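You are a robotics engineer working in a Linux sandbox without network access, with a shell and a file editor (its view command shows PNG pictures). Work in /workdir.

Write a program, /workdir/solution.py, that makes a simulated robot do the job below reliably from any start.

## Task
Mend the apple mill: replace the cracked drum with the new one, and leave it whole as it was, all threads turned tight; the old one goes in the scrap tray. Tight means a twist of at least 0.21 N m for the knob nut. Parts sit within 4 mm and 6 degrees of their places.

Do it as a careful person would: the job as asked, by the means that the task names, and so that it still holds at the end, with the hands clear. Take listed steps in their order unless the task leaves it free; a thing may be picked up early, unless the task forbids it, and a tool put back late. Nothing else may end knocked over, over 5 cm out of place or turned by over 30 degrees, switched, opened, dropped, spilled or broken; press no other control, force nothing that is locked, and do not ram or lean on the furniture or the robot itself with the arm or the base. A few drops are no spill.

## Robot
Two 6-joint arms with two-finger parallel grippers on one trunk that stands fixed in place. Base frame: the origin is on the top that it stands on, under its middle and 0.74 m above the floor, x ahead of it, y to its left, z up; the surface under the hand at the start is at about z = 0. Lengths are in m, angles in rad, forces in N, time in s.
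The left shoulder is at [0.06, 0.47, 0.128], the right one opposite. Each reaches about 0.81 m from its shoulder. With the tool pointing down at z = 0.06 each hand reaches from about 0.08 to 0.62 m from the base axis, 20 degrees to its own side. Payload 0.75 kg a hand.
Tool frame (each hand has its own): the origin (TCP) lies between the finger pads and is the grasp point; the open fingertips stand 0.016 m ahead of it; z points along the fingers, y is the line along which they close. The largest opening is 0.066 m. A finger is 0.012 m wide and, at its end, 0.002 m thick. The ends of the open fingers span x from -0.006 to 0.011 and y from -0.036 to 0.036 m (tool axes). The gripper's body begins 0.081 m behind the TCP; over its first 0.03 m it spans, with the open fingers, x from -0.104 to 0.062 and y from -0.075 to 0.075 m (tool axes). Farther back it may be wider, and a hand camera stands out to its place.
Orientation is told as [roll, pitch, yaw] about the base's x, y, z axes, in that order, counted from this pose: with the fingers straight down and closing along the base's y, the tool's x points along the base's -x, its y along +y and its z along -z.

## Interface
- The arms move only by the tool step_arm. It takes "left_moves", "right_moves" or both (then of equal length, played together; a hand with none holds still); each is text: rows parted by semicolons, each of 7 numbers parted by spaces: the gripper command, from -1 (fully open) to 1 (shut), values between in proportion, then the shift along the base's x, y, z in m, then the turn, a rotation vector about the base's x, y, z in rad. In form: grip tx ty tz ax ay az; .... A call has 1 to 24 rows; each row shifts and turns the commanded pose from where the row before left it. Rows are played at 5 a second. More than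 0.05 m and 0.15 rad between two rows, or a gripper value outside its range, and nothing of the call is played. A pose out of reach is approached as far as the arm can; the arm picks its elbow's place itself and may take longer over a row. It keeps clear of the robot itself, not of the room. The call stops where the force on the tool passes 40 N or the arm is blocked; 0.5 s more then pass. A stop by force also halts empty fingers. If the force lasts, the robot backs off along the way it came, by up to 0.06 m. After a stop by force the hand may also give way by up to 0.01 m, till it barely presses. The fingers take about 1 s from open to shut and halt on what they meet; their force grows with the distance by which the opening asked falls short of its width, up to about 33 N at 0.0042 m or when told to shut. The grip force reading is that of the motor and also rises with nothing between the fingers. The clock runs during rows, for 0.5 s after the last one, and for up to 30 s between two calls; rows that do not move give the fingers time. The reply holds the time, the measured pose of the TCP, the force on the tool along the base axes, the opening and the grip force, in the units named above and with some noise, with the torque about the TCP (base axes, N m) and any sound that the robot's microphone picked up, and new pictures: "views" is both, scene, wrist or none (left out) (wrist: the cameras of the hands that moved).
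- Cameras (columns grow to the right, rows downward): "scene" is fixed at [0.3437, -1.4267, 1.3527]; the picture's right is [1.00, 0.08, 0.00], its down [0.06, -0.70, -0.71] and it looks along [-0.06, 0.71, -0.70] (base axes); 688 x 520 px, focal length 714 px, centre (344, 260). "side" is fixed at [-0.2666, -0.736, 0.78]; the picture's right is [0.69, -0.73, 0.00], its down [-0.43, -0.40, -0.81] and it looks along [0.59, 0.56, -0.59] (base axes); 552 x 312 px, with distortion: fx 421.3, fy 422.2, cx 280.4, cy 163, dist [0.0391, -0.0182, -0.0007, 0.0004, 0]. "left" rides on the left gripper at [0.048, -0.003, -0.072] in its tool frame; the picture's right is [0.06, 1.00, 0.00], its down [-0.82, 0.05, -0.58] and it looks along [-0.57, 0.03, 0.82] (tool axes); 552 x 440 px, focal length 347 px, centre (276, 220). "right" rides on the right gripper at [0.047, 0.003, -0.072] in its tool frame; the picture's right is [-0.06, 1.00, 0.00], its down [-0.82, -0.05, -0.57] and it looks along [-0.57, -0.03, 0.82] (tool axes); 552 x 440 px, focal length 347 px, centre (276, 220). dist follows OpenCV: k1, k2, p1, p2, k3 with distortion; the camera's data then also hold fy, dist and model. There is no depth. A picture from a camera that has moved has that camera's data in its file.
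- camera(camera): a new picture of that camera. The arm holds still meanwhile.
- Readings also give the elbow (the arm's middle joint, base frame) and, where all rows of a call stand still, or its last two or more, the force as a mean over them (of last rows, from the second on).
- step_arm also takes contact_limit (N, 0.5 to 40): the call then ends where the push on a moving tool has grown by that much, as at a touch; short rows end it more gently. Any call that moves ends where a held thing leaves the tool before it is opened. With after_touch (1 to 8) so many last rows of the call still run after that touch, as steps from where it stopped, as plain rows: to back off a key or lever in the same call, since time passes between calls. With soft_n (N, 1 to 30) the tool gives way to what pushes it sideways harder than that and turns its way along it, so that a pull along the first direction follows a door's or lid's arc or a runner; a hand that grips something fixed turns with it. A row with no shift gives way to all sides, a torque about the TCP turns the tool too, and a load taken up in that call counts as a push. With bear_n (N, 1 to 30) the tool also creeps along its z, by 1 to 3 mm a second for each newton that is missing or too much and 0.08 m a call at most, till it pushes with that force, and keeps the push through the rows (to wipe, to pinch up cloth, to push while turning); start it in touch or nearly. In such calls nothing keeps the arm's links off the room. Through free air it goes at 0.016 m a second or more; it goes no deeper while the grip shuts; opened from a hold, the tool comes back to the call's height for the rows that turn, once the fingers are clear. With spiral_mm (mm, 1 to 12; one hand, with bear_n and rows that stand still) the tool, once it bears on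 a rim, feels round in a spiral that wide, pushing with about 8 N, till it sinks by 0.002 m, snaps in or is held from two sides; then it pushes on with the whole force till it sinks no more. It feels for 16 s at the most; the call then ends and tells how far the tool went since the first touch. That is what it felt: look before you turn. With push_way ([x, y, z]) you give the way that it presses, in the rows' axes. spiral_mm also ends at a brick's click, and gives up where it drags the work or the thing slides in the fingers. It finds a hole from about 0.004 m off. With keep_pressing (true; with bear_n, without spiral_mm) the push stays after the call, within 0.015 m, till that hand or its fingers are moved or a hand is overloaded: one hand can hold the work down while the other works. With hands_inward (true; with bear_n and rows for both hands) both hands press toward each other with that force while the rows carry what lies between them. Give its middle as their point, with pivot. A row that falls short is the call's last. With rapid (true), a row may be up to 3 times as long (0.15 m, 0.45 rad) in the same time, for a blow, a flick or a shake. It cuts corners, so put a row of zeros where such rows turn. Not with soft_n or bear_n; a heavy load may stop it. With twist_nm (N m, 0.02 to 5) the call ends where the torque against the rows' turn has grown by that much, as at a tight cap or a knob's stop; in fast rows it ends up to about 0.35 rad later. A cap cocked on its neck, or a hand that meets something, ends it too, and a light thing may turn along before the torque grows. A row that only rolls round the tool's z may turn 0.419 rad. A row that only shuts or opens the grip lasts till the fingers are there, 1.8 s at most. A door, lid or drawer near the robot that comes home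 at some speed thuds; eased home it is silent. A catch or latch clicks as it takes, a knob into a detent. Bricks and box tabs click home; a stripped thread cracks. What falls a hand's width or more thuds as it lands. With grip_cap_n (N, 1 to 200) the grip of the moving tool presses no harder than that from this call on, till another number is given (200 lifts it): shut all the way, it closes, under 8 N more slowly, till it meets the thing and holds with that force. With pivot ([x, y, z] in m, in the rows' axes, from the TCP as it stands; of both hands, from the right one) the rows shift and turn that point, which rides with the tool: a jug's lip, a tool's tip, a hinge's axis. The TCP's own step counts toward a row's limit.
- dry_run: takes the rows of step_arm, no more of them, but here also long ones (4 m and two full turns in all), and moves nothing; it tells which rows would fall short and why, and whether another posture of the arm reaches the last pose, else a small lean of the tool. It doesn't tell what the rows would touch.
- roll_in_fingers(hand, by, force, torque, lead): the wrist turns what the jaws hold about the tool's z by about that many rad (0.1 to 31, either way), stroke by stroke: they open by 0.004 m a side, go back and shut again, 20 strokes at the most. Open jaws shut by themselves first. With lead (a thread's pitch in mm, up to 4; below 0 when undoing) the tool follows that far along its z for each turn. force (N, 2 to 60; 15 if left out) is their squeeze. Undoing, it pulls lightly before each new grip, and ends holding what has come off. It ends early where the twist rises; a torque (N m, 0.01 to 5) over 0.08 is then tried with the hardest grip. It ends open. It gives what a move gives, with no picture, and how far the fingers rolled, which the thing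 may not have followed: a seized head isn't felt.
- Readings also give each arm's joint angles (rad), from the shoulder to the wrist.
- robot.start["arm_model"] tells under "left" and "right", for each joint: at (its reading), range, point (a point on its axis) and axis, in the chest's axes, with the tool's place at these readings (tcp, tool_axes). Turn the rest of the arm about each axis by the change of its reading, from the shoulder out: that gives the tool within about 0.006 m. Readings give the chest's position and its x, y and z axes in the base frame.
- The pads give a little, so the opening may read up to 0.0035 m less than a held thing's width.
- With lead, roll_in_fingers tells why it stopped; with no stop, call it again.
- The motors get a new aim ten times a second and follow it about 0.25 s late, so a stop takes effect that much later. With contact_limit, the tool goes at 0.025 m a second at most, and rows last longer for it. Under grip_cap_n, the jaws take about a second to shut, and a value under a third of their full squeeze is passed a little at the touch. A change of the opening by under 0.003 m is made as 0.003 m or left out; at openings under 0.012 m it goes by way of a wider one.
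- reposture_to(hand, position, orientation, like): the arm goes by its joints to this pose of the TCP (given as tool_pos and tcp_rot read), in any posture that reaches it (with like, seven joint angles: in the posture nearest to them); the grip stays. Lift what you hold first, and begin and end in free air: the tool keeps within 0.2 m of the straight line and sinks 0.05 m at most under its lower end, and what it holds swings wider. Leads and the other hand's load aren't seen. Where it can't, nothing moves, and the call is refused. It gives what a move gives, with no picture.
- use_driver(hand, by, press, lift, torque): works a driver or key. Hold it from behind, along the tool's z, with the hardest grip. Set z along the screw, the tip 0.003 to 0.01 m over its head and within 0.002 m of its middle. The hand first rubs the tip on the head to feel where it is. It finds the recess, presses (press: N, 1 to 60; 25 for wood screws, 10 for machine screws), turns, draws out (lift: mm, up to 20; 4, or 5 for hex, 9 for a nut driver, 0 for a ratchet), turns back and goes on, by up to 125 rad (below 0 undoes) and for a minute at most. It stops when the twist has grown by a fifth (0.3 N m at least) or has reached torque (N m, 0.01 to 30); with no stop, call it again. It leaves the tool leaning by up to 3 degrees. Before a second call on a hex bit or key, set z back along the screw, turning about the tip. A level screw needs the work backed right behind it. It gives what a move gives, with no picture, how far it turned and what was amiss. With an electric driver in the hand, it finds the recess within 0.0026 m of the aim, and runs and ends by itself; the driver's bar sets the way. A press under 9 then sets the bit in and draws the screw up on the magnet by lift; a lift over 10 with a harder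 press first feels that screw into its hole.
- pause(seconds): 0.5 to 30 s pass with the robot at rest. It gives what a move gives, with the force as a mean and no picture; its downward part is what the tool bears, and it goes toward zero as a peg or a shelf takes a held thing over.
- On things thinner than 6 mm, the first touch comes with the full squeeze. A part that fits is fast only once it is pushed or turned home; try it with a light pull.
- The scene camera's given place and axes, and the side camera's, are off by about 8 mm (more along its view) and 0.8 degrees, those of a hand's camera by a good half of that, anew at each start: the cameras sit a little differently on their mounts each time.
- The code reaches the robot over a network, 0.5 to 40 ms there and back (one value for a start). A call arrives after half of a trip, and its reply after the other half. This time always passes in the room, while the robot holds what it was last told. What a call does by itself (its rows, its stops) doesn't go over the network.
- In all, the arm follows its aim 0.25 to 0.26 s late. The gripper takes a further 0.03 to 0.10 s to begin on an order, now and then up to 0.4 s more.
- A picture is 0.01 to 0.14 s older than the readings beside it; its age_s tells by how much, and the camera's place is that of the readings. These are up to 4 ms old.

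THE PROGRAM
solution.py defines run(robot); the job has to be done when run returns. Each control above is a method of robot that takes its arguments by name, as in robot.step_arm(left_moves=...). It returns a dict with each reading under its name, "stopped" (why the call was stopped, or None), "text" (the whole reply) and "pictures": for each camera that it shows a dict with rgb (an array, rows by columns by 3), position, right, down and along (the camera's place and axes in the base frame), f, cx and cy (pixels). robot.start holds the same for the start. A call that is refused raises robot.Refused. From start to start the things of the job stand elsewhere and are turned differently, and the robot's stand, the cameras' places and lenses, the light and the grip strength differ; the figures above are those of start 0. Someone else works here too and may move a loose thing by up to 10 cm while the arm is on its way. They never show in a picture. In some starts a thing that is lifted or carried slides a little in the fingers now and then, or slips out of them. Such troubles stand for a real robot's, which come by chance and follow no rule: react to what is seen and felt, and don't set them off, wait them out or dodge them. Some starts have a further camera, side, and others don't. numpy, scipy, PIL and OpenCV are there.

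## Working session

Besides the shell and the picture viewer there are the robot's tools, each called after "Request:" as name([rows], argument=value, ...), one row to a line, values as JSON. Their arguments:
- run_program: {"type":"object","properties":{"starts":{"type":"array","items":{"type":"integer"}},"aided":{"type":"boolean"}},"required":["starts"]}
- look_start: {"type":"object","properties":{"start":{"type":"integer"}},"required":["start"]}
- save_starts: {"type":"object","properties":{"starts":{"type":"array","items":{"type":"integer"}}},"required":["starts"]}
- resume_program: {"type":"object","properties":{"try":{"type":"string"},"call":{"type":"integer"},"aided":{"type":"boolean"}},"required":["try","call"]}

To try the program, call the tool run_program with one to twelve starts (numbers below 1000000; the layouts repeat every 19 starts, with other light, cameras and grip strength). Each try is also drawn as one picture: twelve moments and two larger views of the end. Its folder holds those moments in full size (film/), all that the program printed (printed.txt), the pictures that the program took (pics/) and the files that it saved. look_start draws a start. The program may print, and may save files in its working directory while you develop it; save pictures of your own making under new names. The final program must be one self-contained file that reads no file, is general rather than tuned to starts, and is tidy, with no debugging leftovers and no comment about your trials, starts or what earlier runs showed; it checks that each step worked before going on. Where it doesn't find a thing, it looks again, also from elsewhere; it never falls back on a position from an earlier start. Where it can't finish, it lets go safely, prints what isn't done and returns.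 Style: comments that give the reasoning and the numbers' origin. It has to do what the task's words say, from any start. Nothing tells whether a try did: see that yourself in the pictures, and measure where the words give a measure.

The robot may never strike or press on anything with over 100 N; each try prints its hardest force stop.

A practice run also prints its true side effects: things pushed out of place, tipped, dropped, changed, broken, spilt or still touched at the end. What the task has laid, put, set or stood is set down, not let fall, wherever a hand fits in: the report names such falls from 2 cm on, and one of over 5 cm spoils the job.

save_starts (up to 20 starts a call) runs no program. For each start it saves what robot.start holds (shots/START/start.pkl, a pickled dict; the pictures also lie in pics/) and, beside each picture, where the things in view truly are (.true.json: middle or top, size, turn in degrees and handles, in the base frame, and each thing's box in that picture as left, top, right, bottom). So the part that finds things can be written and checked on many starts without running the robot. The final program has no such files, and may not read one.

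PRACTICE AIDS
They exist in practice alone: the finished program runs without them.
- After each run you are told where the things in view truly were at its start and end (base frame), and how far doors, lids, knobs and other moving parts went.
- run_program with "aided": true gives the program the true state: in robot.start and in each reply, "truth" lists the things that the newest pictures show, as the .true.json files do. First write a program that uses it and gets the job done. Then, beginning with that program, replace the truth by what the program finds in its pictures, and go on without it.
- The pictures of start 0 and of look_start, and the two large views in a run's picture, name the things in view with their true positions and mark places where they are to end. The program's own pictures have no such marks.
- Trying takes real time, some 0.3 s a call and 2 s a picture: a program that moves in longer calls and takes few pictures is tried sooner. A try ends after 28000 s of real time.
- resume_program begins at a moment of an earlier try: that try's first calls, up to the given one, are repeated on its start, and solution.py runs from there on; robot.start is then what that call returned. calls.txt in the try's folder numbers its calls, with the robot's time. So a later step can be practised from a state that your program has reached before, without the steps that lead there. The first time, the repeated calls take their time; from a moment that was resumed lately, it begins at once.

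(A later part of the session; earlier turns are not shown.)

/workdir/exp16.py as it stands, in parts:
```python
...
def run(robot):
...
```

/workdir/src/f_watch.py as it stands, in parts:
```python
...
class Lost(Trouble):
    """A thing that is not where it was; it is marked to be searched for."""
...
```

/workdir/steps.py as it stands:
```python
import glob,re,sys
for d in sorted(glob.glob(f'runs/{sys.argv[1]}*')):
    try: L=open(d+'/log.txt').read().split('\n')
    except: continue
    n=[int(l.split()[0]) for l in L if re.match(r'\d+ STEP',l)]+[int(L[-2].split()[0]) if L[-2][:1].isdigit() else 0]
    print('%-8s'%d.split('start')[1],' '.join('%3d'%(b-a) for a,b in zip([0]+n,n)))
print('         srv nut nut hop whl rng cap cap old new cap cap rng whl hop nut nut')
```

```bash
cd /workdir && cat src/g_work.py; cat harness.py; cat exp16.py; cat lib.py
```

```text
# ------------------------------------------------------------------ handling

PITCH = 1.25          # of the studs' thread, by how far a nut rises in a turn
THREAD = 8.0          # how far a nut rises before it is free
STROKE = 2.75         # the wrist rolls so far to either side: seven of the head's eight lobes in all
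# The task asks for 0.21 N m.  The reading holds up to 0.1 N m of the wrist's own friction, and the
# lobes begin to slip in the fingers from about 0.4 N m on.
TIGHT = 0.42
# Where a part is tried next if it does not go in: the same spot once more, then round about it.
FEELING = [(0, 0)] * 2 + [(size * np.cos(angle), size * np.sin(angle)) for size in (1.0, 1.9)
                          for angle in np.array([0, 180, 90, 270, 45, 225, 135, 315]) * DEG]


class Mechanic(Watcher):
    """Takes parts out of their places and puts them into others."""

    # -- taking

    def pick(self, thing, arm, grasp):
        origin = thing.place or TABLE_TOP
        arm.open_to(WIDEST)
        self.travel(arm, arm.within_reach(thing.pose @ grasp @ pose(-HOVER * Z)))
        self.watch(arm, thing)
        arm.open_to(thing.kind.opening)
        arm.slide(arm.within_reach(thing.pose @ grasp @ pose(-16 * Z)), 7)
        self.watch(arm, thing)
        if thing in self.nuts and thing.place:
            self.unscrew(arm, thing)
        else:
            tool = thing.pose @ grasp
            arm.slide(tool, 4)
            arm.settle(tool, tool[:3, 2], 0.7)
            # The pads centre the part between them; the rest of the hand's miss stays.
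            miss = (inv(arm.tool) @ tool)[:3, 3] * (1, 0, 1)
            self.close_on(arm, thing)
            self.hold(arm, thing, pose(miss) @ inv(grasp))
        self.withdraw(arm, origin)

    @staticmethod
    def close_on(arm, thing, force=200):
        arm.open_to(0, grip_cap_n=force)
        if not thing.kind.width[0] < arm.opening < thing.kind.width[1]:
            found = arm.opening
            arm.open_to(thing.kind.opening)
            raise Trouble(f"the fingers closed to {found:.0f} mm, which is not the {thing.name}'s width")

    @staticmethod
    def hold(arm, thing, gripped):
        arm.held, thing.holder, thing.pose, thing.gripped = thing, arm, gripped, gripped

    @staticmethod
    def withdraw(arm, place):
        """Draws the held part straight out of a place, or lifts it off the table."""
        thing = arm.held
        left = 20 if place.host is None else place.depth + 6 + (thing.where - place.seat)[:3, 3] @ place.inward
        goal = arm.within_reach(shifted(arm.tool, -max(left, 0) * place.inward))
        arm.slide(goal, 4, free=False)
        if (arm.tool - goal)[:3, 3] @ place.inward > 7:
            raise Stopped(f"the {thing.name} does not come free")
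        thing.place = None

    # -- putting

    def put(self, thing, place, arm, local, twin):
        thing.pose, thing.gripped = thing.pose @ inv(twin), thing.gripped @ inv(twin)
        first = place.origin @ local

        def goal(back=0.0, aside=0.0):
            where = place.origin @ local
            return pose(where[:3, 3] + aside - back * place.inward, (where if place.turning else first)[:3, :3])

        self.travel(arm, arm.within_reach(goal(place.depth + 25) @ inv(thing.pose)))
        self.watch(arm, place.host)
        if thing in self.nuts and place.host:
            self.start_thread(arm, place, goal)
            self.screw(arm, thing)
        else:
            (self.set_down if place.tip is None else self.insert)(arm, place, goal)
            if thing is self.wheel and self.in_mill(place.host):
                self.turn_upright(arm, place.host)
            # Easing the push first keeps the hand from springing at the part as it opens.
            arm.follow([arm.q], 2, free=False)
            self.let_go(arm)
        self.back_off(arm)
        self.check(arm, thing, place, goal)

    def line_up(self, arm, place, goal, back, aside):
        """Holds the part's tip before its seat until a look finds it there."""
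        thing = arm.held
        for _ in range(3):
            tool = goal(back, aside) @ inv(thing.pose)
            if apart(tool, arm.tool)[0] > 5:
                arm.slide(tool, 4)
            arm.settle(tool, place.inward, 0.35, apply(thing.pose, place.tip or (0, 0, 0)))
            self.watch(arm, place.host)
            miss = apply(thing.where - goal(back, aside), place.tip or (0, 0, 0))
            if np.linalg.norm(np.cross(miss, place.inward)) < (0.5 if place.tip else 1.0) and apart(thing.where, goal())[1] < 1.5:
                return

    def set_down(self, arm, place, goal):
        """Lowers the held part until the hand stays behind its aim."""
        thing = arm.held
        if place.host:
            self.line_up(arm, place, goal, place.depth + 4, 0)
            thing.place = place
        arm.slide(goal(10) @ inv(thing.pose), 4)
        for back in (4, 0, -4, -8, -12):
            tool = goal(back) @ inv(thing.pose)
            arm.slide(tool, 2, free=False)
            if (tool - arm.tool)[:3, 3] @ place.inward > 3:
                return
        raise Trouble(f"nothing bears the {thing.name}")

    def insert(self, arm, place, goal):
        """Pushes the held part home in short steps with a look after each: a part that catches
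        gives way in the fingers long before the soft arm feels it."""
        thing, level = arm.held, place.depth
        for aside in FEELING @ np.linalg.svd([place.inward])[2][1:]:
            if level > place.depth - 3:
                self.line_up(arm, place, goal, place.depth + 4, aside)
            else:
                arm.slide(goal(level + 4, aside) @ inv(thing.pose), 2, free=False)
            thing.place = place
            for back in (*np.arange(level - 6, 3, -9), -place.push):
                arm.slide(goal(back, aside) @ inv(thing.pose), 2, free=False)
                self.watch(arm, place.host)
                level = apply(goal() - thing.where, place.tip) @ place.inward
                if level > max(back + 3.5, 2.2):
                    break
            else:
                return
            level = min(level, place.depth)
        raise Trouble(f"the {thing.name} does not go in")

    def turn_upright(self, arm, drum):
        """The wheel went on as the square happened to stand; this brings its handle down."""
        for _ in range(4):
            roll = turn_of(drum.pose[:3, :3]) @ Y
            if abs(roll) < 2.5 * DEG:
                return
            centre, start = drum.pose[:3, 3], arm.tool
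            arm.follow([arm.joints_for(pose(centre, turn(-Y * roll * share)) @ shifted(start, -centre))
                        for share in np.linspace(0.2, 1, 5)], 2, free=False)
            drum.pose = drum.pose @ pose(rotation=turn(Y * change_to(arm.tool, start)[4] / 2))
            self.watch(arm, drum)

    @staticmethod
    def let_go(arm):
        thing = arm.held
        thing.pose, thing.holder, arm.held = thing.where, None, None
        arm.open_to(thing.kind.opening)

    @staticmethod
    def back_off(arm):
        arm.slide(arm.within_reach(arm.tool @ pose(-HOVER * Z)), 7)
        arm.open_to(WIDEST)

    def check(self, arm, thing, place, goal):
        """Sees that a part has stayed where it was put."""
        if not self.watch(arm, place.host, thing):
            self.inspect(thing)
        if self.in_mill(thing) and not self.is_home(thing):
            self.inspect(thing)
            if not self.is_home(thing):
                raise Trouble(f"the {thing.name} is not home")

    # -- the knob nuts

    @staticmethod
    def roll(arm, angle, lead=0.0, step=0.39, **options):
        """Rolls the wrist, clockwise from above, and goes down by `lead` mm a turn."""
        change = arm.joints_for(shifted(arm.tool, -lead * angle / (2 * np.pi) * Z)) - arm.joints_for(arm.tool)
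        change[5] = -arm.side * angle
        arm.play([arm.aim + change * share for share in np.linspace(0, 1, 1 + int(np.ceil(abs(angle) / step)))[1:]], **options)

    def grip_nut(self, arm, nut, rise, roll, force=200):
        """Winds the open fingers back to `roll` and shuts them on a nut that stands `rise` above its seat.
        The height is reckoned and not taken from the hand, which would creep down on the hopper."""
        self.roll(arm, roll + arm.side * arm.aim[5])
        tool = above(nut.place.seat[:3, 3] + (rise + NUT_GRIP) * Z)
        tool = tool @ turned(Z, (roll + arm.side * arm.joints_for(tool)[5]) / DEG)
        if apart(tool, arm.tool)[0] > 6:
            arm.slide(tool, 4)
        arm.settle(tool, -Z, 1.2, tries=3)
        self.close_on(arm, nut, force)

    @staticmethod
    def comes_off(arm):
        """A light pull: 6 mm of aim are about 20 N.  The hand goes back if the nut holds."""
        aim, height = arm.aim, arm.tool[2, 3]
        arm.slide(shifted(arm.tool, 6 * Z), 4, free=False)
        if arm.tool[2, 3] - height > 3:
            return True
        arm.play([aim])
        return False

    def unscrew(self, arm, nut):
        rise = float(np.clip((nut.pose - nut.place.seat)[2, 3], 0, THREAD))
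        for _ in range(14):
            self.grip_nut(arm, nut, rise, STROKE)
            self.roll(arm, -2 * STROKE, PITCH)
            rise = min(rise + PITCH * STROKE / np.pi, THREAD)
            if self.comes_off(arm):
                return self.hold(arm, nut, inv(NUT_KIND.grasps[0]))
            arm.open_to(42)
        raise Trouble("a knob nut does not come off")

    def start_thread(self, arm, place, goal):
        """Sets the held nut on its stud and turns it until it holds against a pull."""
        nut = arm.held
        self.roll(arm, -STROKE + arm.side * arm.aim[5])
        for aside in FEELING[:10] @ np.eye(3)[:2]:
            yaw = turned(Z, yaw_of(nut.where) / DEG)
            self.line_up(arm, place, lambda *where: goal(*where) @ yaw, place.depth + 5, aside)
            nut.place = place
            tool = goal(THREAD - 2.5, aside) @ yaw @ inv(nut.pose)
            arm.slide(tool, 2, free=False)
            # With its foot on the stud, a nut that sits askew swivels straight in the fingers.
            arm.slide(nudged(tool, np.r_[(goal(0, aside) - tool)[:2, 3], 0, swing(tool[:3, 2], -Z)]), 2, free=False)
            self.roll(arm, 2 * STROKE, PITCH)
            if not self.comes_off(arm):
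                return self.let_go(arm)
            self.roll(arm, -2 * STROKE)
        raise Trouble("a knob nut does not take the thread")

    def screw(self, arm, nut):
        """Runs a nut down with a light grip until it bears, then tightens it with the full one."""
        rise = THREAD - PITCH * STROKE / np.pi
        for _ in range(12):
            self.grip_nut(arm, nut, rise, -STROKE, 15)
            try:
                self.roll(arm, 2 * STROKE, PITCH, 0.39 if rise > 2.5 else 0.23, twist_nm=0.15)
            except Stopped:
                arm.open_to(42)
                if self.tighten(arm, nut, rise):
                    nut.pose = nut.place.seat
                    return
            arm.open_to(42)
            rise = max(rise - PITCH * STROKE / np.pi, 0)
        raise Trouble("a knob nut does not come tight")

    def tighten(self, arm, nut, rise):
        """The wrist's motor gives 9 N m for each rad that it is kept from its aim, so steps of
        0.012 rad raise the twist by 0.1 N m at most."""
        self.grip_nut(arm, nut, rise, 0)
        for _ in range(60):
            self.roll(arm, 0.012 if arm.torque[2] > 0.12 else 0.03)
            if arm.torque[2] > TIGHT:
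                self.roll(arm, -0.03)
                arm.open_to(42)
                return True
        return False

    # -- whole moves

    def bring(self, thing, place=None):
        """Gets a part from wherever it is to a place, or to a free spot on the table."""
        for _ in range(10):
            try:
                for unsure in (thing, place and place.host):
                    if unsure and not unsure.sure:
                        self.inspect(unsure)
                if thing.holder is None:
                    self.pick(thing, *self.plan(thing, place)[1:3])
                target, arm, _, local, twin = self.plan(thing, place)
                self.put(thing, target, arm, local, twin)
                if place in (None, target):
                    return
            except Trouble as trouble:
                print(f"Trying again: {trouble}.")
                self.recover(trouble)
        raise Trouble(f"the {thing.name} could not be put in its place")

    def plan(self, thing, place):
        """The next move toward a place: straight there if it can be, else to the table for a new grip."""
        for target in ([place] if place else []) + [self.free_table(thing)]:
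            choice = self.choose(thing, target)
            if choice:
                return target, *choice
        raise Trouble(f"no arm can take the {thing.name} where it is to go")

    def recover(self, trouble):
        """Gets the hands into a state from which a move can be begun again."""
        for arm in self.arms:
            thing = arm.held
            if thing and arm.opening < 0.6 * thing.kind.width[0]:
                self.let_go(arm)
                self.back_off(arm)
                self.search(thing)
            elif thing and thing.place:
                self.withdraw(arm, thing.place)
        if isinstance(trouble, Lost):
            self.search(trouble.thing)

    def steps(self):
        """The job in the leaflet's order backwards, and then forwards with the new drum."""
        # The block has a slot for the wheel and a pocket for the ring, which keep both upright.
        slot = Place(self.block, [pose((0, -27.55, 54.7)) @ turned(Y, roll) for roll in range(-45, 46, 15)], 14, tip=(0, 0, -50))
        pocket = Place(self.block, [pose((0, 19.75, 27.5))], 4)
        tray = Place(self.tray, [pose((0, 0, 27.5)) @ side @ pose(17 * Y) @ roll for side in turns(Z, 180) for roll in turns(Y, 15, 90)], 21)
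        return [*((part, None) for part in (*self.nuts, self.hopper)),
                (self.wheel, slot), (self.ring, pocket), *((cap, None) for cap in self.caps),
                (self.old_drum, tray), (self.new_drum, self.old_drum.place),
                *((cap, cap.place) for cap in self.caps),
                *((part, replace(part.place, host=self.new_drum)) for part in (self.ring, self.wheel)),
                *((part, part.place) for part in (self.hopper, *self.nuts))]


# ---- dev harness (never part of the final file)
import pickle, base64, zlib, time, io, traceback
np.set_printoptions(precision=1, suppress=True, linewidth=220)
class Proxy:
    def __init__(s, robot, n=0): s._r, s.n, s.start, s.Refused, s.log, s.truth, s.t = robot, n, robot.start, robot.Refused, [], {}, 0; s.note(robot.start)
    def note(s, r):
        if r.get('truth'):
            for k in {t['name'] for t in r['truth']}: s.truth[k] = [t for t in r['truth'] if t['name'] == k]
            s.fresh = r['truth']
        s.last = r; s.t = r.get('t', s.t)
    def __getattr__(s, k):
        f = getattr(s._r, k)
        def g(**a):
            s.n += 1
            r = f(**a); s.note(r)
            odd = [l for l in r['text'].split('\n') if l and not l.startswith(('t:', 'left_', 'right_', 'chest', 'truth', 'stops so far')) and 'joints allow' not in l]
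            if k != 'camera' and (odd or r['stopped']): say('   !!', k, r['stopped'], ' | '.join(odd)[:400])
            return r
        return g
RB = [None]; LOG = []
def say(*a): LOG.append('%d ' % RB[0].n + ' '.join(map(str, a))); open('log.txt', 'a').write(LOG[-1] + '\n')
_print = print
def print(*a): say('PRINT', *a); _print(RB[0].n, *a)
class _P(pickle.Pickler):
    def persistent_id(s, o):
        if isinstance(o, Proxy): return 'robot'
        if isinstance(o, (Shape, Kind)) or o is SAME:
            for k, v in globals().items():
                if v is o: return 'g:' + k
        if isinstance(o, type) and globals().get(o.__name__) is o and o.__module__ == Arm.__module__: return 'g:' + o.__name__
        if isinstance(o, dict) and 'pictures' in o: return 'start'
        if isinstance(o, View): return 'none'
def checkpoint(name, state):
    b = io.BytesIO(); _P(b).dump(state); open(f'ck_{name}_{RB[0].n}.pkl', 'wb').write(b.getvalue()); say('CHECKPOINT', name)
def restore(robot):
    class U(pickle.Unpickler):
        def persistent_load(s, k): return robot if k == 'robot' else robot.start if k == 'start' else None if k == 'none' else globals()[k[2:]]
    robot.n = STATE_N
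    return U(io.BytesIO(zlib.decompress(base64.b64decode(STATE)))).load()
def d6(c): return np.r_[c[:3], c[3:] / DEG]
def f1(v): return '[' + ' '.join('%.1f' % x for x in np.ravel(v)) + ']'
def p6(t): return f1(np.r_[t[:3, 3], Rotation.from_matrix(t[:3, :3]).as_euler('xyz') / DEG])
M = [None]
def truth_of(thing, near):
    """true centre in the mill frame (aided runs)"""
    name = {'hopper': 'wooden hopper'}.get(thing.name, thing.name)
    ts = [t for t in getattr(RB[0], 'fresh', []) if t['name'] == name and 'centre' in t]
    if not ts or M[0] is None: return ''
    c = apply(near, thing.kind.shape.middle); t = min(ts, key=lambda t: np.linalg.norm(np.array(t['centre']) * 1000 - M[0] - c))
    return 'err %s y%s t%s' % (f1(c - np.array(t['centre']) * 1000 + M[0]), t['yaw'], t.get('tilt'))
def wrap(cls, name, before=None, after=None):
    f = getattr(cls, name)
    def g(self, *a, **k):
        st = before(self, *a, **k) if before else None
        r = f(self, *a, **k)
        if after: after(self, r, st, *a, **k)
        return r
    setattr(cls, name, g)
CUR = {}; FITS = []
def flush_view():
    if CUR: pickle.dump(dict(CUR, camera=CUR['view'].camera, doubt=CUR['view'].doubt, view=None), open('view_%04d_%s.pkl' % (CUR['n'], CUR['arm']), 'wb'))
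def _looked(arm, view, st):
    CUR.clear(); CUR.update(view=view, n=RB[0].n, png=cv2.imencode('.png', view.rgb)[1], f=view.f, centre=view.centre, blind=np.packbits(view.blind), tint=arm.tint, arm=arm.name, tool=arm.tool, opening=arm.opening, q=arm.q, marks=[], fits=[], truth=RB[0].last.get('truth'), m=M[0]); flush_view()
wrap(Arm, 'look', after=_looked)
_locate = locate
def locate(view, shape, where, cov, others=(), tries=3):
    s = _locate(view, shape, where, cov, others, tries); FITS.append((s, where, cov, shape, others)); return s
def shape_name(shape): return next((k for k, v in globals().items() if v is shape), None)
def note_fit(view, fit, pose_now):
    s, where, cov, shape, others = fit
    if CUR.get('view') is view:
        CUR['marks'].append(Outline(view, shape, pose_now, others, gap=6).pixels)
        CUR['fits'].append(dict(shape=shape_name(shape), where=where, cov=cov, pose=pose_now, merit=s.merit, others=[(shape_name(o), w) for o, w in others])); flush_view()
def _milled(b, r, st, arm, view):
    s = FITS[-1][0]; say('  mill', arm.name[0], 'ok' if r else 'NO', '%.2f/%d' % (s.share, s.count), 'jump', f1(d6(change_to(arm.tool, st)))); note_fit(view, FITS[-1], SAME if r else s.pose); FITS.clear()
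wrap(Watcher, 'sight_mill', lambda b, arm, view: arm.tool, _milled)
def _followed(b, r, st, view, thing, spins=(SAME,)):
    u = max(FITS[:-1], key=lambda f: f[0].merit); w = FITS[-1][0]
    ref = thing.holder.tool[:3, :3] if thing.holder else np.eye(3); c = change_to(thing.where, st).reshape(2, 3) @ ref
    say('  %s %s' % ('held' if thing.holder else 'see', thing.name), 'ok' if r else 'NO', '%.2f/%d %.2f' % (u[0].merit, u[0].count, w.merit), 'WIDE' if w.merit > u[0].merit + .08 else '', 'd', f1(d6(c.ravel())), truth_of(thing, thing.where), ' '.join('%.2f' % f[0].merit for f in FITS[:-1]) if len(spins) > 1 else '')
    note_fit(view, u, thing.where if r else u[0].pose); FITS.clear()
wrap(Watcher, 'follow', lambda b, view, thing, *a: (FITS.clear(), thing.where)[1], _followed)
def _fitted(b, r, st, shape, *a):
    say('  find', shape_name(shape), None if r is None else p6(r), ' '.join('%.2f' % f[0].merit for f in FITS)); FITS.clear()
wrap(Watcher, 'best_fit', lambda *a: FITS.clear(), _fitted)
def _chose(b, r, st, thing, place, *a, **k):
    if r is None: return say(' choose', thing.name, 'NONE')
    arm, grasp, local, twin = r[:4]; g = place.origin @ local @ twin @ grasp; s = thing.where @ grasp
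    say(' choose', thing.name, arm.name, 'from', p6(s), 'e%.1f' % arm.effort(s), 'to', p6(g), 'e%.1f' % arm.effort(g), '%.1fs' % (time.process_time() - st))
wrap(Bench, 'choose', lambda *a, **k: time.process_time(), _chose)
wrap(Bench, 'go', after=lambda b, r, st, arm, goal: say('  went', arm.name[0], p6(goal), 'miss', f1(d6(change_to(arm.tool, goal)))))
def begin(robot):
    robot = RB[0] = Proxy(robot)
    h = robot.truth.get('wooden hopper')
    if h and not STATE: M[0] = np.array(h[0]['centre']) * 1000 * [1, 1, 0]
    return robot
wrap(Mechanic,'close_on',after=lambda arm,r,st,thing,*a:say('  closed %.1f'%arm.opening,'F %.0f'%arm.squeeze)); Mechanic.close_on=staticmethod(Mechanic.close_on)
wrap(Arm,'slide',after=lambda arm,r,st,goal,speed=6,free=True:None if free else say('  push miss',f1(d6(change_to(arm.tool,goal))),'F',f1(arm.force)))
wrap(Mechanic,'roll',after=lambda arm,r,st,angle,*a,**k:say('  roll %.3f'%angle,'tq %.2f lag %.3f z %.1f open %.1f'%(arm.torque[2],arm.aim[5]-arm.q[5],arm.tool[2,3],arm.opening),f1(arm.force)) if arm.grip>0 else None); Mechanic.roll=staticmethod(Mechanic.roll)
def print(*a): say('PRINT', *a)
def run(robot):
    robot=begin(robot); t0=time.process_time(); k=-1
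    try:
        if STATE: b,M[0],k0,steps=restore(robot)
        else: b=Mechanic(robot); b.survey(); k0=0; steps=b.steps()
        for k,(part,place) in enumerate(steps):
            if k<k0: continue
            checkpoint('s%02d'%k,(b,M[0],k,steps)); say('STEP',k,part.name,'t',robot.t)
            b.bring(part,place)
        for a in b.arms: b.rest(a)
        print('DONE t',robot.t,'cpu %.0f'%(time.process_time()-t0)); _print('DONE')
    except Exception as e: print('FAILED step',k,traceback.format_exc()[-600:]); _print('FAILED',k,e)
import glob,os
_d=os.path.dirname(os.path.abspath(__file__))
for _f in sorted(glob.glob(_d+'/src/*.py')): exec(compile(open(_f).read(),_f,'exec'))
np.set_printoptions(precision=2,suppress=True,linewidth=200)
import json,pickle,time
from PIL import Image
def loadpic(path):
    c=json.load(open(path+'.json')); c['rgb']=np.array(Image.open(path+'.png').convert('RGB')); return c
def overlay(view,outs,scale=2,crop=None,gamma=0.7):
    im=(255*(view.rgb/255.)**gamma).astype(np.uint8); im=cv2.resize(im,None,fx=scale,fy=scale,interpolation=cv2.INTER_CUBIC)
    cols=[(0,255,255),(255,0,255),(0,255,0),(60,60,255),(255,255,255)]
    for k,o in enumerate(outs):
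        px=o if isinstance(o,np.ndarray) else o.pixels
        for p in px:
            q=(p+.5)*scale-.5; cv2.circle(im,(int(q[0]*8),int(q[1]*8)),8,cols[k%5],-1,cv2.LINE_AA,3)
    if crop: im=im[int(crop[1]*scale):int(crop[3]*scale),int(crop[0]*scale):int(crop[2]*scale)]
    return im

def loadview(run,n,tint=None):
    f=sorted(glob.glob(f'{_d}/runs/{run}/view_{int(n):04d}_*.pkl') or glob.glob(f'{_d}/runs/{run}*/view_{int(n):04d}_*.pkl'))[0]; d=pickle.load(open(f,'rb'))
    rgb=cv2.imdecode(d['png'],1); C=d['camera']
    v=View(dict(rgb=rgb,f=d['f'],cx=d['centre'][0]+.5,cy=d['centre'][1]+.5,position=C[:3,3]/1000,right=C[:3,0],down=C[:3,1],along=C[:3,2]),np.r_[d.get('tint',(0,0)),0][:3] if tint is None else tint); v.camera=C
    v.blind=np.unpackbits(d['blind'])[:v.blind.size].reshape(v.blind.shape)>0; v.d=d; v.name=f.split('/')[-1][5:-4]
    return v
def d6(c): return np.r_[c[:3], c[3:] / DEG]
def label(im,t):
    im=np.ascontiguousarray(im); cv2.putText(im,t,(4,14),0,.5,(0,255,255),1); return im
```

```bash
cd /workdir
python3 steps.py 036 | head -20; for s in 0 2 3 4 5 6 7 10 11 12; do f=runs/036_start$s/log.txt; [ -f $f ] && echo "== $s" && awk '/STEP 3 /{p=1} /STEP 4 /{p=0} p' $f | grep -E "push miss|PRINT|!!" | cut -c1-150 | head -16; done
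```

```text
1         56
10        55  83  72  29  58  36  32  25  49  41  64  54  50  45  39  85  92
11        65  89  75  31  50  39  30  28  52  48  46  57  49  57  56 -772
12        57  78  74  27 136  43  28  33  43  43  76  56  51  40  42  88  94
13        58
2         60  69  77  26  50  31  32  31  44  37  48  68  48  41  47  82  72
3         57  78  77  27 105  41  34  27  39  38  42  59  40  54  66  94  92
4         59  71  73  31  41  35  28  25  50  38 110  65  46  40  57  85  82
5         56  82  73  28 102  35  32  27  45  55  44  46  52  46  46  89  94
6         55  81  73  25  45  32  32  33  96  47  72  59 -650
7         54  74  75  29  50  42  34  29  35  46  52  56  35  45  38  81  85
9         57
         srv nut nut hop whl rng cap cap old new cap cap rng whl hop nut nut
== 2
248   push miss [-1.1 0.5 -0.4 -0.2 -0.2 0.1] F [4.0 8.2 -0.4]
267   push miss [-0.3 0.9 4.7 0.7 -0.7 0.4] F [-8.1 -5.2 20.9]
269   push miss [3.7 3.6 9.4 1.2 -1.2 0.4] F [0.2 0.9 22.7]
274   push miss [-0.1 -0.2 0.3 0.3 0.2 0.3] F [0.6 1.2 2.4]
276   push miss [-0.1 0.2 1.5 0.3 -0.2 0.2] F [-0.8 -1.4 6.7]
== 3
260   push miss [-1.4 0.7 0.2 -0.1 0.1 0.0] F [4.5 11.1 -0.2]
273   push miss [0.5 2.6 5.7 0.2 -0.5 0.3] F [-0.9 1.4 16.7]
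290   push miss [1.1 2.4 5.6 0.9 -0.4 -0.1] F [-0.8 -0.2 16.7]
301   push miss [0.6 2.6 5.7 0.8 -0.3 0.1] F [-0.4 -0.3 18.1]
320   push miss [-0.5 2.7 4.7 1.0 -0.5 0.0] F [-4.2 -3.5 9.3]
336   push miss [-0.9 -0.2 0.4 0.0 -0.2 0.1] F [0.7 -0.3 1.5]
338   push miss [0.7 0.4 3.0 0.5 -0.3 0.4] F [-2.5 -2.6 14.3]
== 4
256   push miss [0.2 -1.3 -0.6 -0.3 0.2 0.0] F [4.7 7.2 -1.0]
267   push miss [-0.0 -0.3 0.2 -0.0 -0.2 0.1] F [0.2 -1.1 2.2]
269   push miss [1.1 0.3 2.0 -0.1 -0.5 0.0] F [1.0 0.6 11.3]
== 5
264   push miss [-2.3 0.6 -1.9 -0.1 0.0 0.0] F [5.0 14.6 -0.1]
288   push miss [2.3 1.5 6.8 0.7 -0.5 -0.2] F [2.7 1.3 16.2]
302   push miss [1.9 2.4 5.5 0.7 -0.3 -0.1] F [1.1 1.8 12.4]
317   push miss [0.4 0.5 4.1 0.2 -0.2 0.4] F [0.1 1.3 10.7]
333   push miss [-0.4 -0.2 1.4 0.0 0.0 -0.0] F [0.7 0.4 1.3]
335   push miss [0.4 0.1 1.6 0.2 -0.1 -0.1] F [0.7 -0.1 5.9]
== 6
251   push miss [-0.4 0.1 -2.7 -0.2 0.0 -0.2] F [3.7 10.3 -1.2]
271   push miss [0.5 -0.5 -0.6 -0.1 -0.0 0.0] F [0.1 0.2 2.6]
273   push miss [-0.7 -0.3 2.2 0.2 -0.0 0.4] F [-0.5 -0.2 11.8]
== 7
253   push miss [-0.0 0.2 -0.7 -0.3 0.1 0.0] F [2.9 8.2 -0.1]
271   push miss [3.6 2.7 5.2 0.8 -0.9 0.0] F [2.7 -0.7 18.2]
273   push miss [6.5 1.9 6.0 1.0 -1.5 0.0] F [3.4 0.8 17.7]
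275   push miss [0.2 -0.6 -0.8 -0.0 -0.1 0.3] F [0.6 0.3 -6.6]
276   push miss [-0.3 -0.1 -0.7 -0.0 -0.2 0.6] F [-1.0 -0.5 1.2]
== 10
260   push miss [-0.5 -1.5 -2.0 -0.2 0.1 0.6] F [5.0 14.9 -0.2]
280   push miss [0.3 0.5 5.6 0.4 -0.3 0.0] F [-1.8 -2.2 13.5]
289   push miss [-0.1 -0.7 -1.1 -0.1 0.0 0.3] F [1.7 0.9 1.7]
291   push miss [1.4 0.6 2.8 0.3 -0.1 0.1] F [0.7 0.0 15.0]
== 11
279   push miss [-0.4 0.7 -1.6 -0.1 0.0 -0.0] F [4.8 8.3 -2.0]
302   push miss [1.2 -0.0 0.6 0.2 0.1 -0.2] F [4.2 4.0 -0.2]
304   push miss [-1.1 -0.3 0.5 0.2 0.1 -0.3] F [-3.2 -2.2 8.3]
== 12
259   push miss [-0.6 0.8 -0.5 -0.1 0.1 -0.0] F [4.7 7.4 -1.4]
284   push miss [2.2 -1.0 4.3 0.7 -0.9 -0.5] F [-0.4 -4.4 13.0]
305   push miss [5.3 1.8 6.5 0.7 -1.4 0.2] F [1.3 0.2 16.0]
326   push miss [4.7 0.9 5.2 0.6 -1.4 -0.0] F [0.9 -1.7 14.5]
343   push miss [4.0 0.4 4.6 0.5 -0.8 -0.3] F [0.5 0.0 11.3]
364   push miss [0.0 -0.0 -0.6 0.0 -0.1 -0.1] F [0.0 0.3 1.9]
366   push miss [0.4 -0.5 2.4 0.1 -0.3 0.3] F [-3.4 -0.7 8.6]
```

```bash
cd /workdir && ls runs/036_start0 | grep -v view_ | head -40; for s in 0 2 3 4 5 7 10 12; do f=runs/036_start$s/log.txt; [ -f $f ] && echo "== $s" && grep -E "see (handwheel|new drum)" $f | tail -3 | cut -c1-170; done
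```

```text
== 2
657   see new drum ok 0.69/134 0.71  d [0.2 1.2 0.7 0.3 2.7 -0.0] err [0.9 0.1 -0.3] y-90.0 t180 
662   see new drum ok 0.75/266 0.75  d [-1.2 -0.0 0.1 -0.1 -9.0 0.1] err [0.7 0.1 -0.1] y-90.0 t170 
662   see handwheel ok 0.82/146 0.80  d [0.3 -0.5 -3.4 0.7 -10.0 0.0] err [0.7 0.1 -0.0] y0.0 t90 
== 3
713   see new drum ok 0.60/106 0.59  d [0.3 0.5 -0.0 -0.0 -1.5 -0.0] err [-0.2 0.4 -0.3] y-90.0 t1 
718   see new drum ok 0.74/200 0.73  d [-0.7 -0.3 0.2 0.1 -7.1 0.0] err [-0.8 0.0 -0.1] y-90.0 t6 
718   see handwheel ok 0.79/155 0.77  d [-0.7 -0.3 -0.2 -0.4 -1.3 0.3] err [-0.2 0.3 0.7] y0.0 t90 
== 4
707   see new drum ok 0.71/118 0.71  d [0.2 0.4 0.1 0.1 2.4 -0.1] err [0.7 0.1 -0.3] y-90.0 t1 
712   see new drum ok 0.74/241 0.73  d [-1.0 -0.1 0.3 0.4 -9.2 -0.1] err [-0.3 -0.1 -0.1] y-90.0 t9 
712   see handwheel ok 0.78/134 0.83  d [-1.1 0.1 -1.0 0.7 -6.7 0.1] err [0.9 0.1 -0.2] y0.0 t90 
== 5
718   see new drum ok 0.55/95 0.54  d [-0.4 -0.1 -0.1 -0.2 -3.5 -0.1] err [-0.3 0.4 0.1] y-90.0 t2 
723   see new drum ok 0.69/187 0.70  d [0.7 -0.1 0.3 0.2 9.1 0.0] err [0.4 0.2 0.2] y-90.0 t7 
723   see handwheel ok 0.82/164 0.84  d [1.8 0.1 -2.5 -0.9 9.1 -0.1] err [-0.2 0.0 0.9] y180.0 t90 
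== 7
651   see new drum ok 0.63/85 0.64  d [0.3 0.7 -0.2 -0.0 -4.4 -0.1] err [0.6 0.4 -0.1] y-90.0 t88 
656   see new drum ok 0.70/207 0.70  d [-0.6 -0.0 -0.4 0.2 -9.5 -0.2] err [-0.1 0.3 -0.5] y-90.0 t79 
656   see handwheel ok 0.80/134 0.82  d [-0.9 0.1 -1.3 -0.3 -6.7 -0.2] err [-0.1 0.2 0.4] y0.0 t90 
== 10
688   see new drum ok 0.66/114 0.66  d [0.0 -0.2 -0.1 -0.0 2.5 -0.1] err [0.0 -0.1 -0.8] y-90.0 t2 
693   see new drum ok 0.76/261 0.77  d [0.1 -0.1 1.2 0.1 3.4 0.1] err [0.2 -0.3 0.3] y-90.0 t5 
693   see handwheel ok 0.74/147 0.77  d [0.6 -0.4 0.8 0.1 2.0 0.2] err [0.2 -0.1 0.1] y180.0 t90 
== 12
780   see new drum ok 0.64/110 0.57  d [0.1 -0.4 0.5 0.0 3.4 -0.2] err [-0.3 0.6 -0.1] y-90.0 t1 
785   see new drum ok 0.65/198 0.66  d [0.5 -0.0 0.5 0.2 7.9 0.3] err [0.3 0.5 0.3] y-90.0 t8 
785   see handwheel ok 0.77/144 0.77  d [1.0 -0.4 0.2 -0.6 3.5 -0.3] err [-0.2 0.2 0.8] y180.0 t90 ls: cannot access 'runs/036_start0': No such file or directory
```

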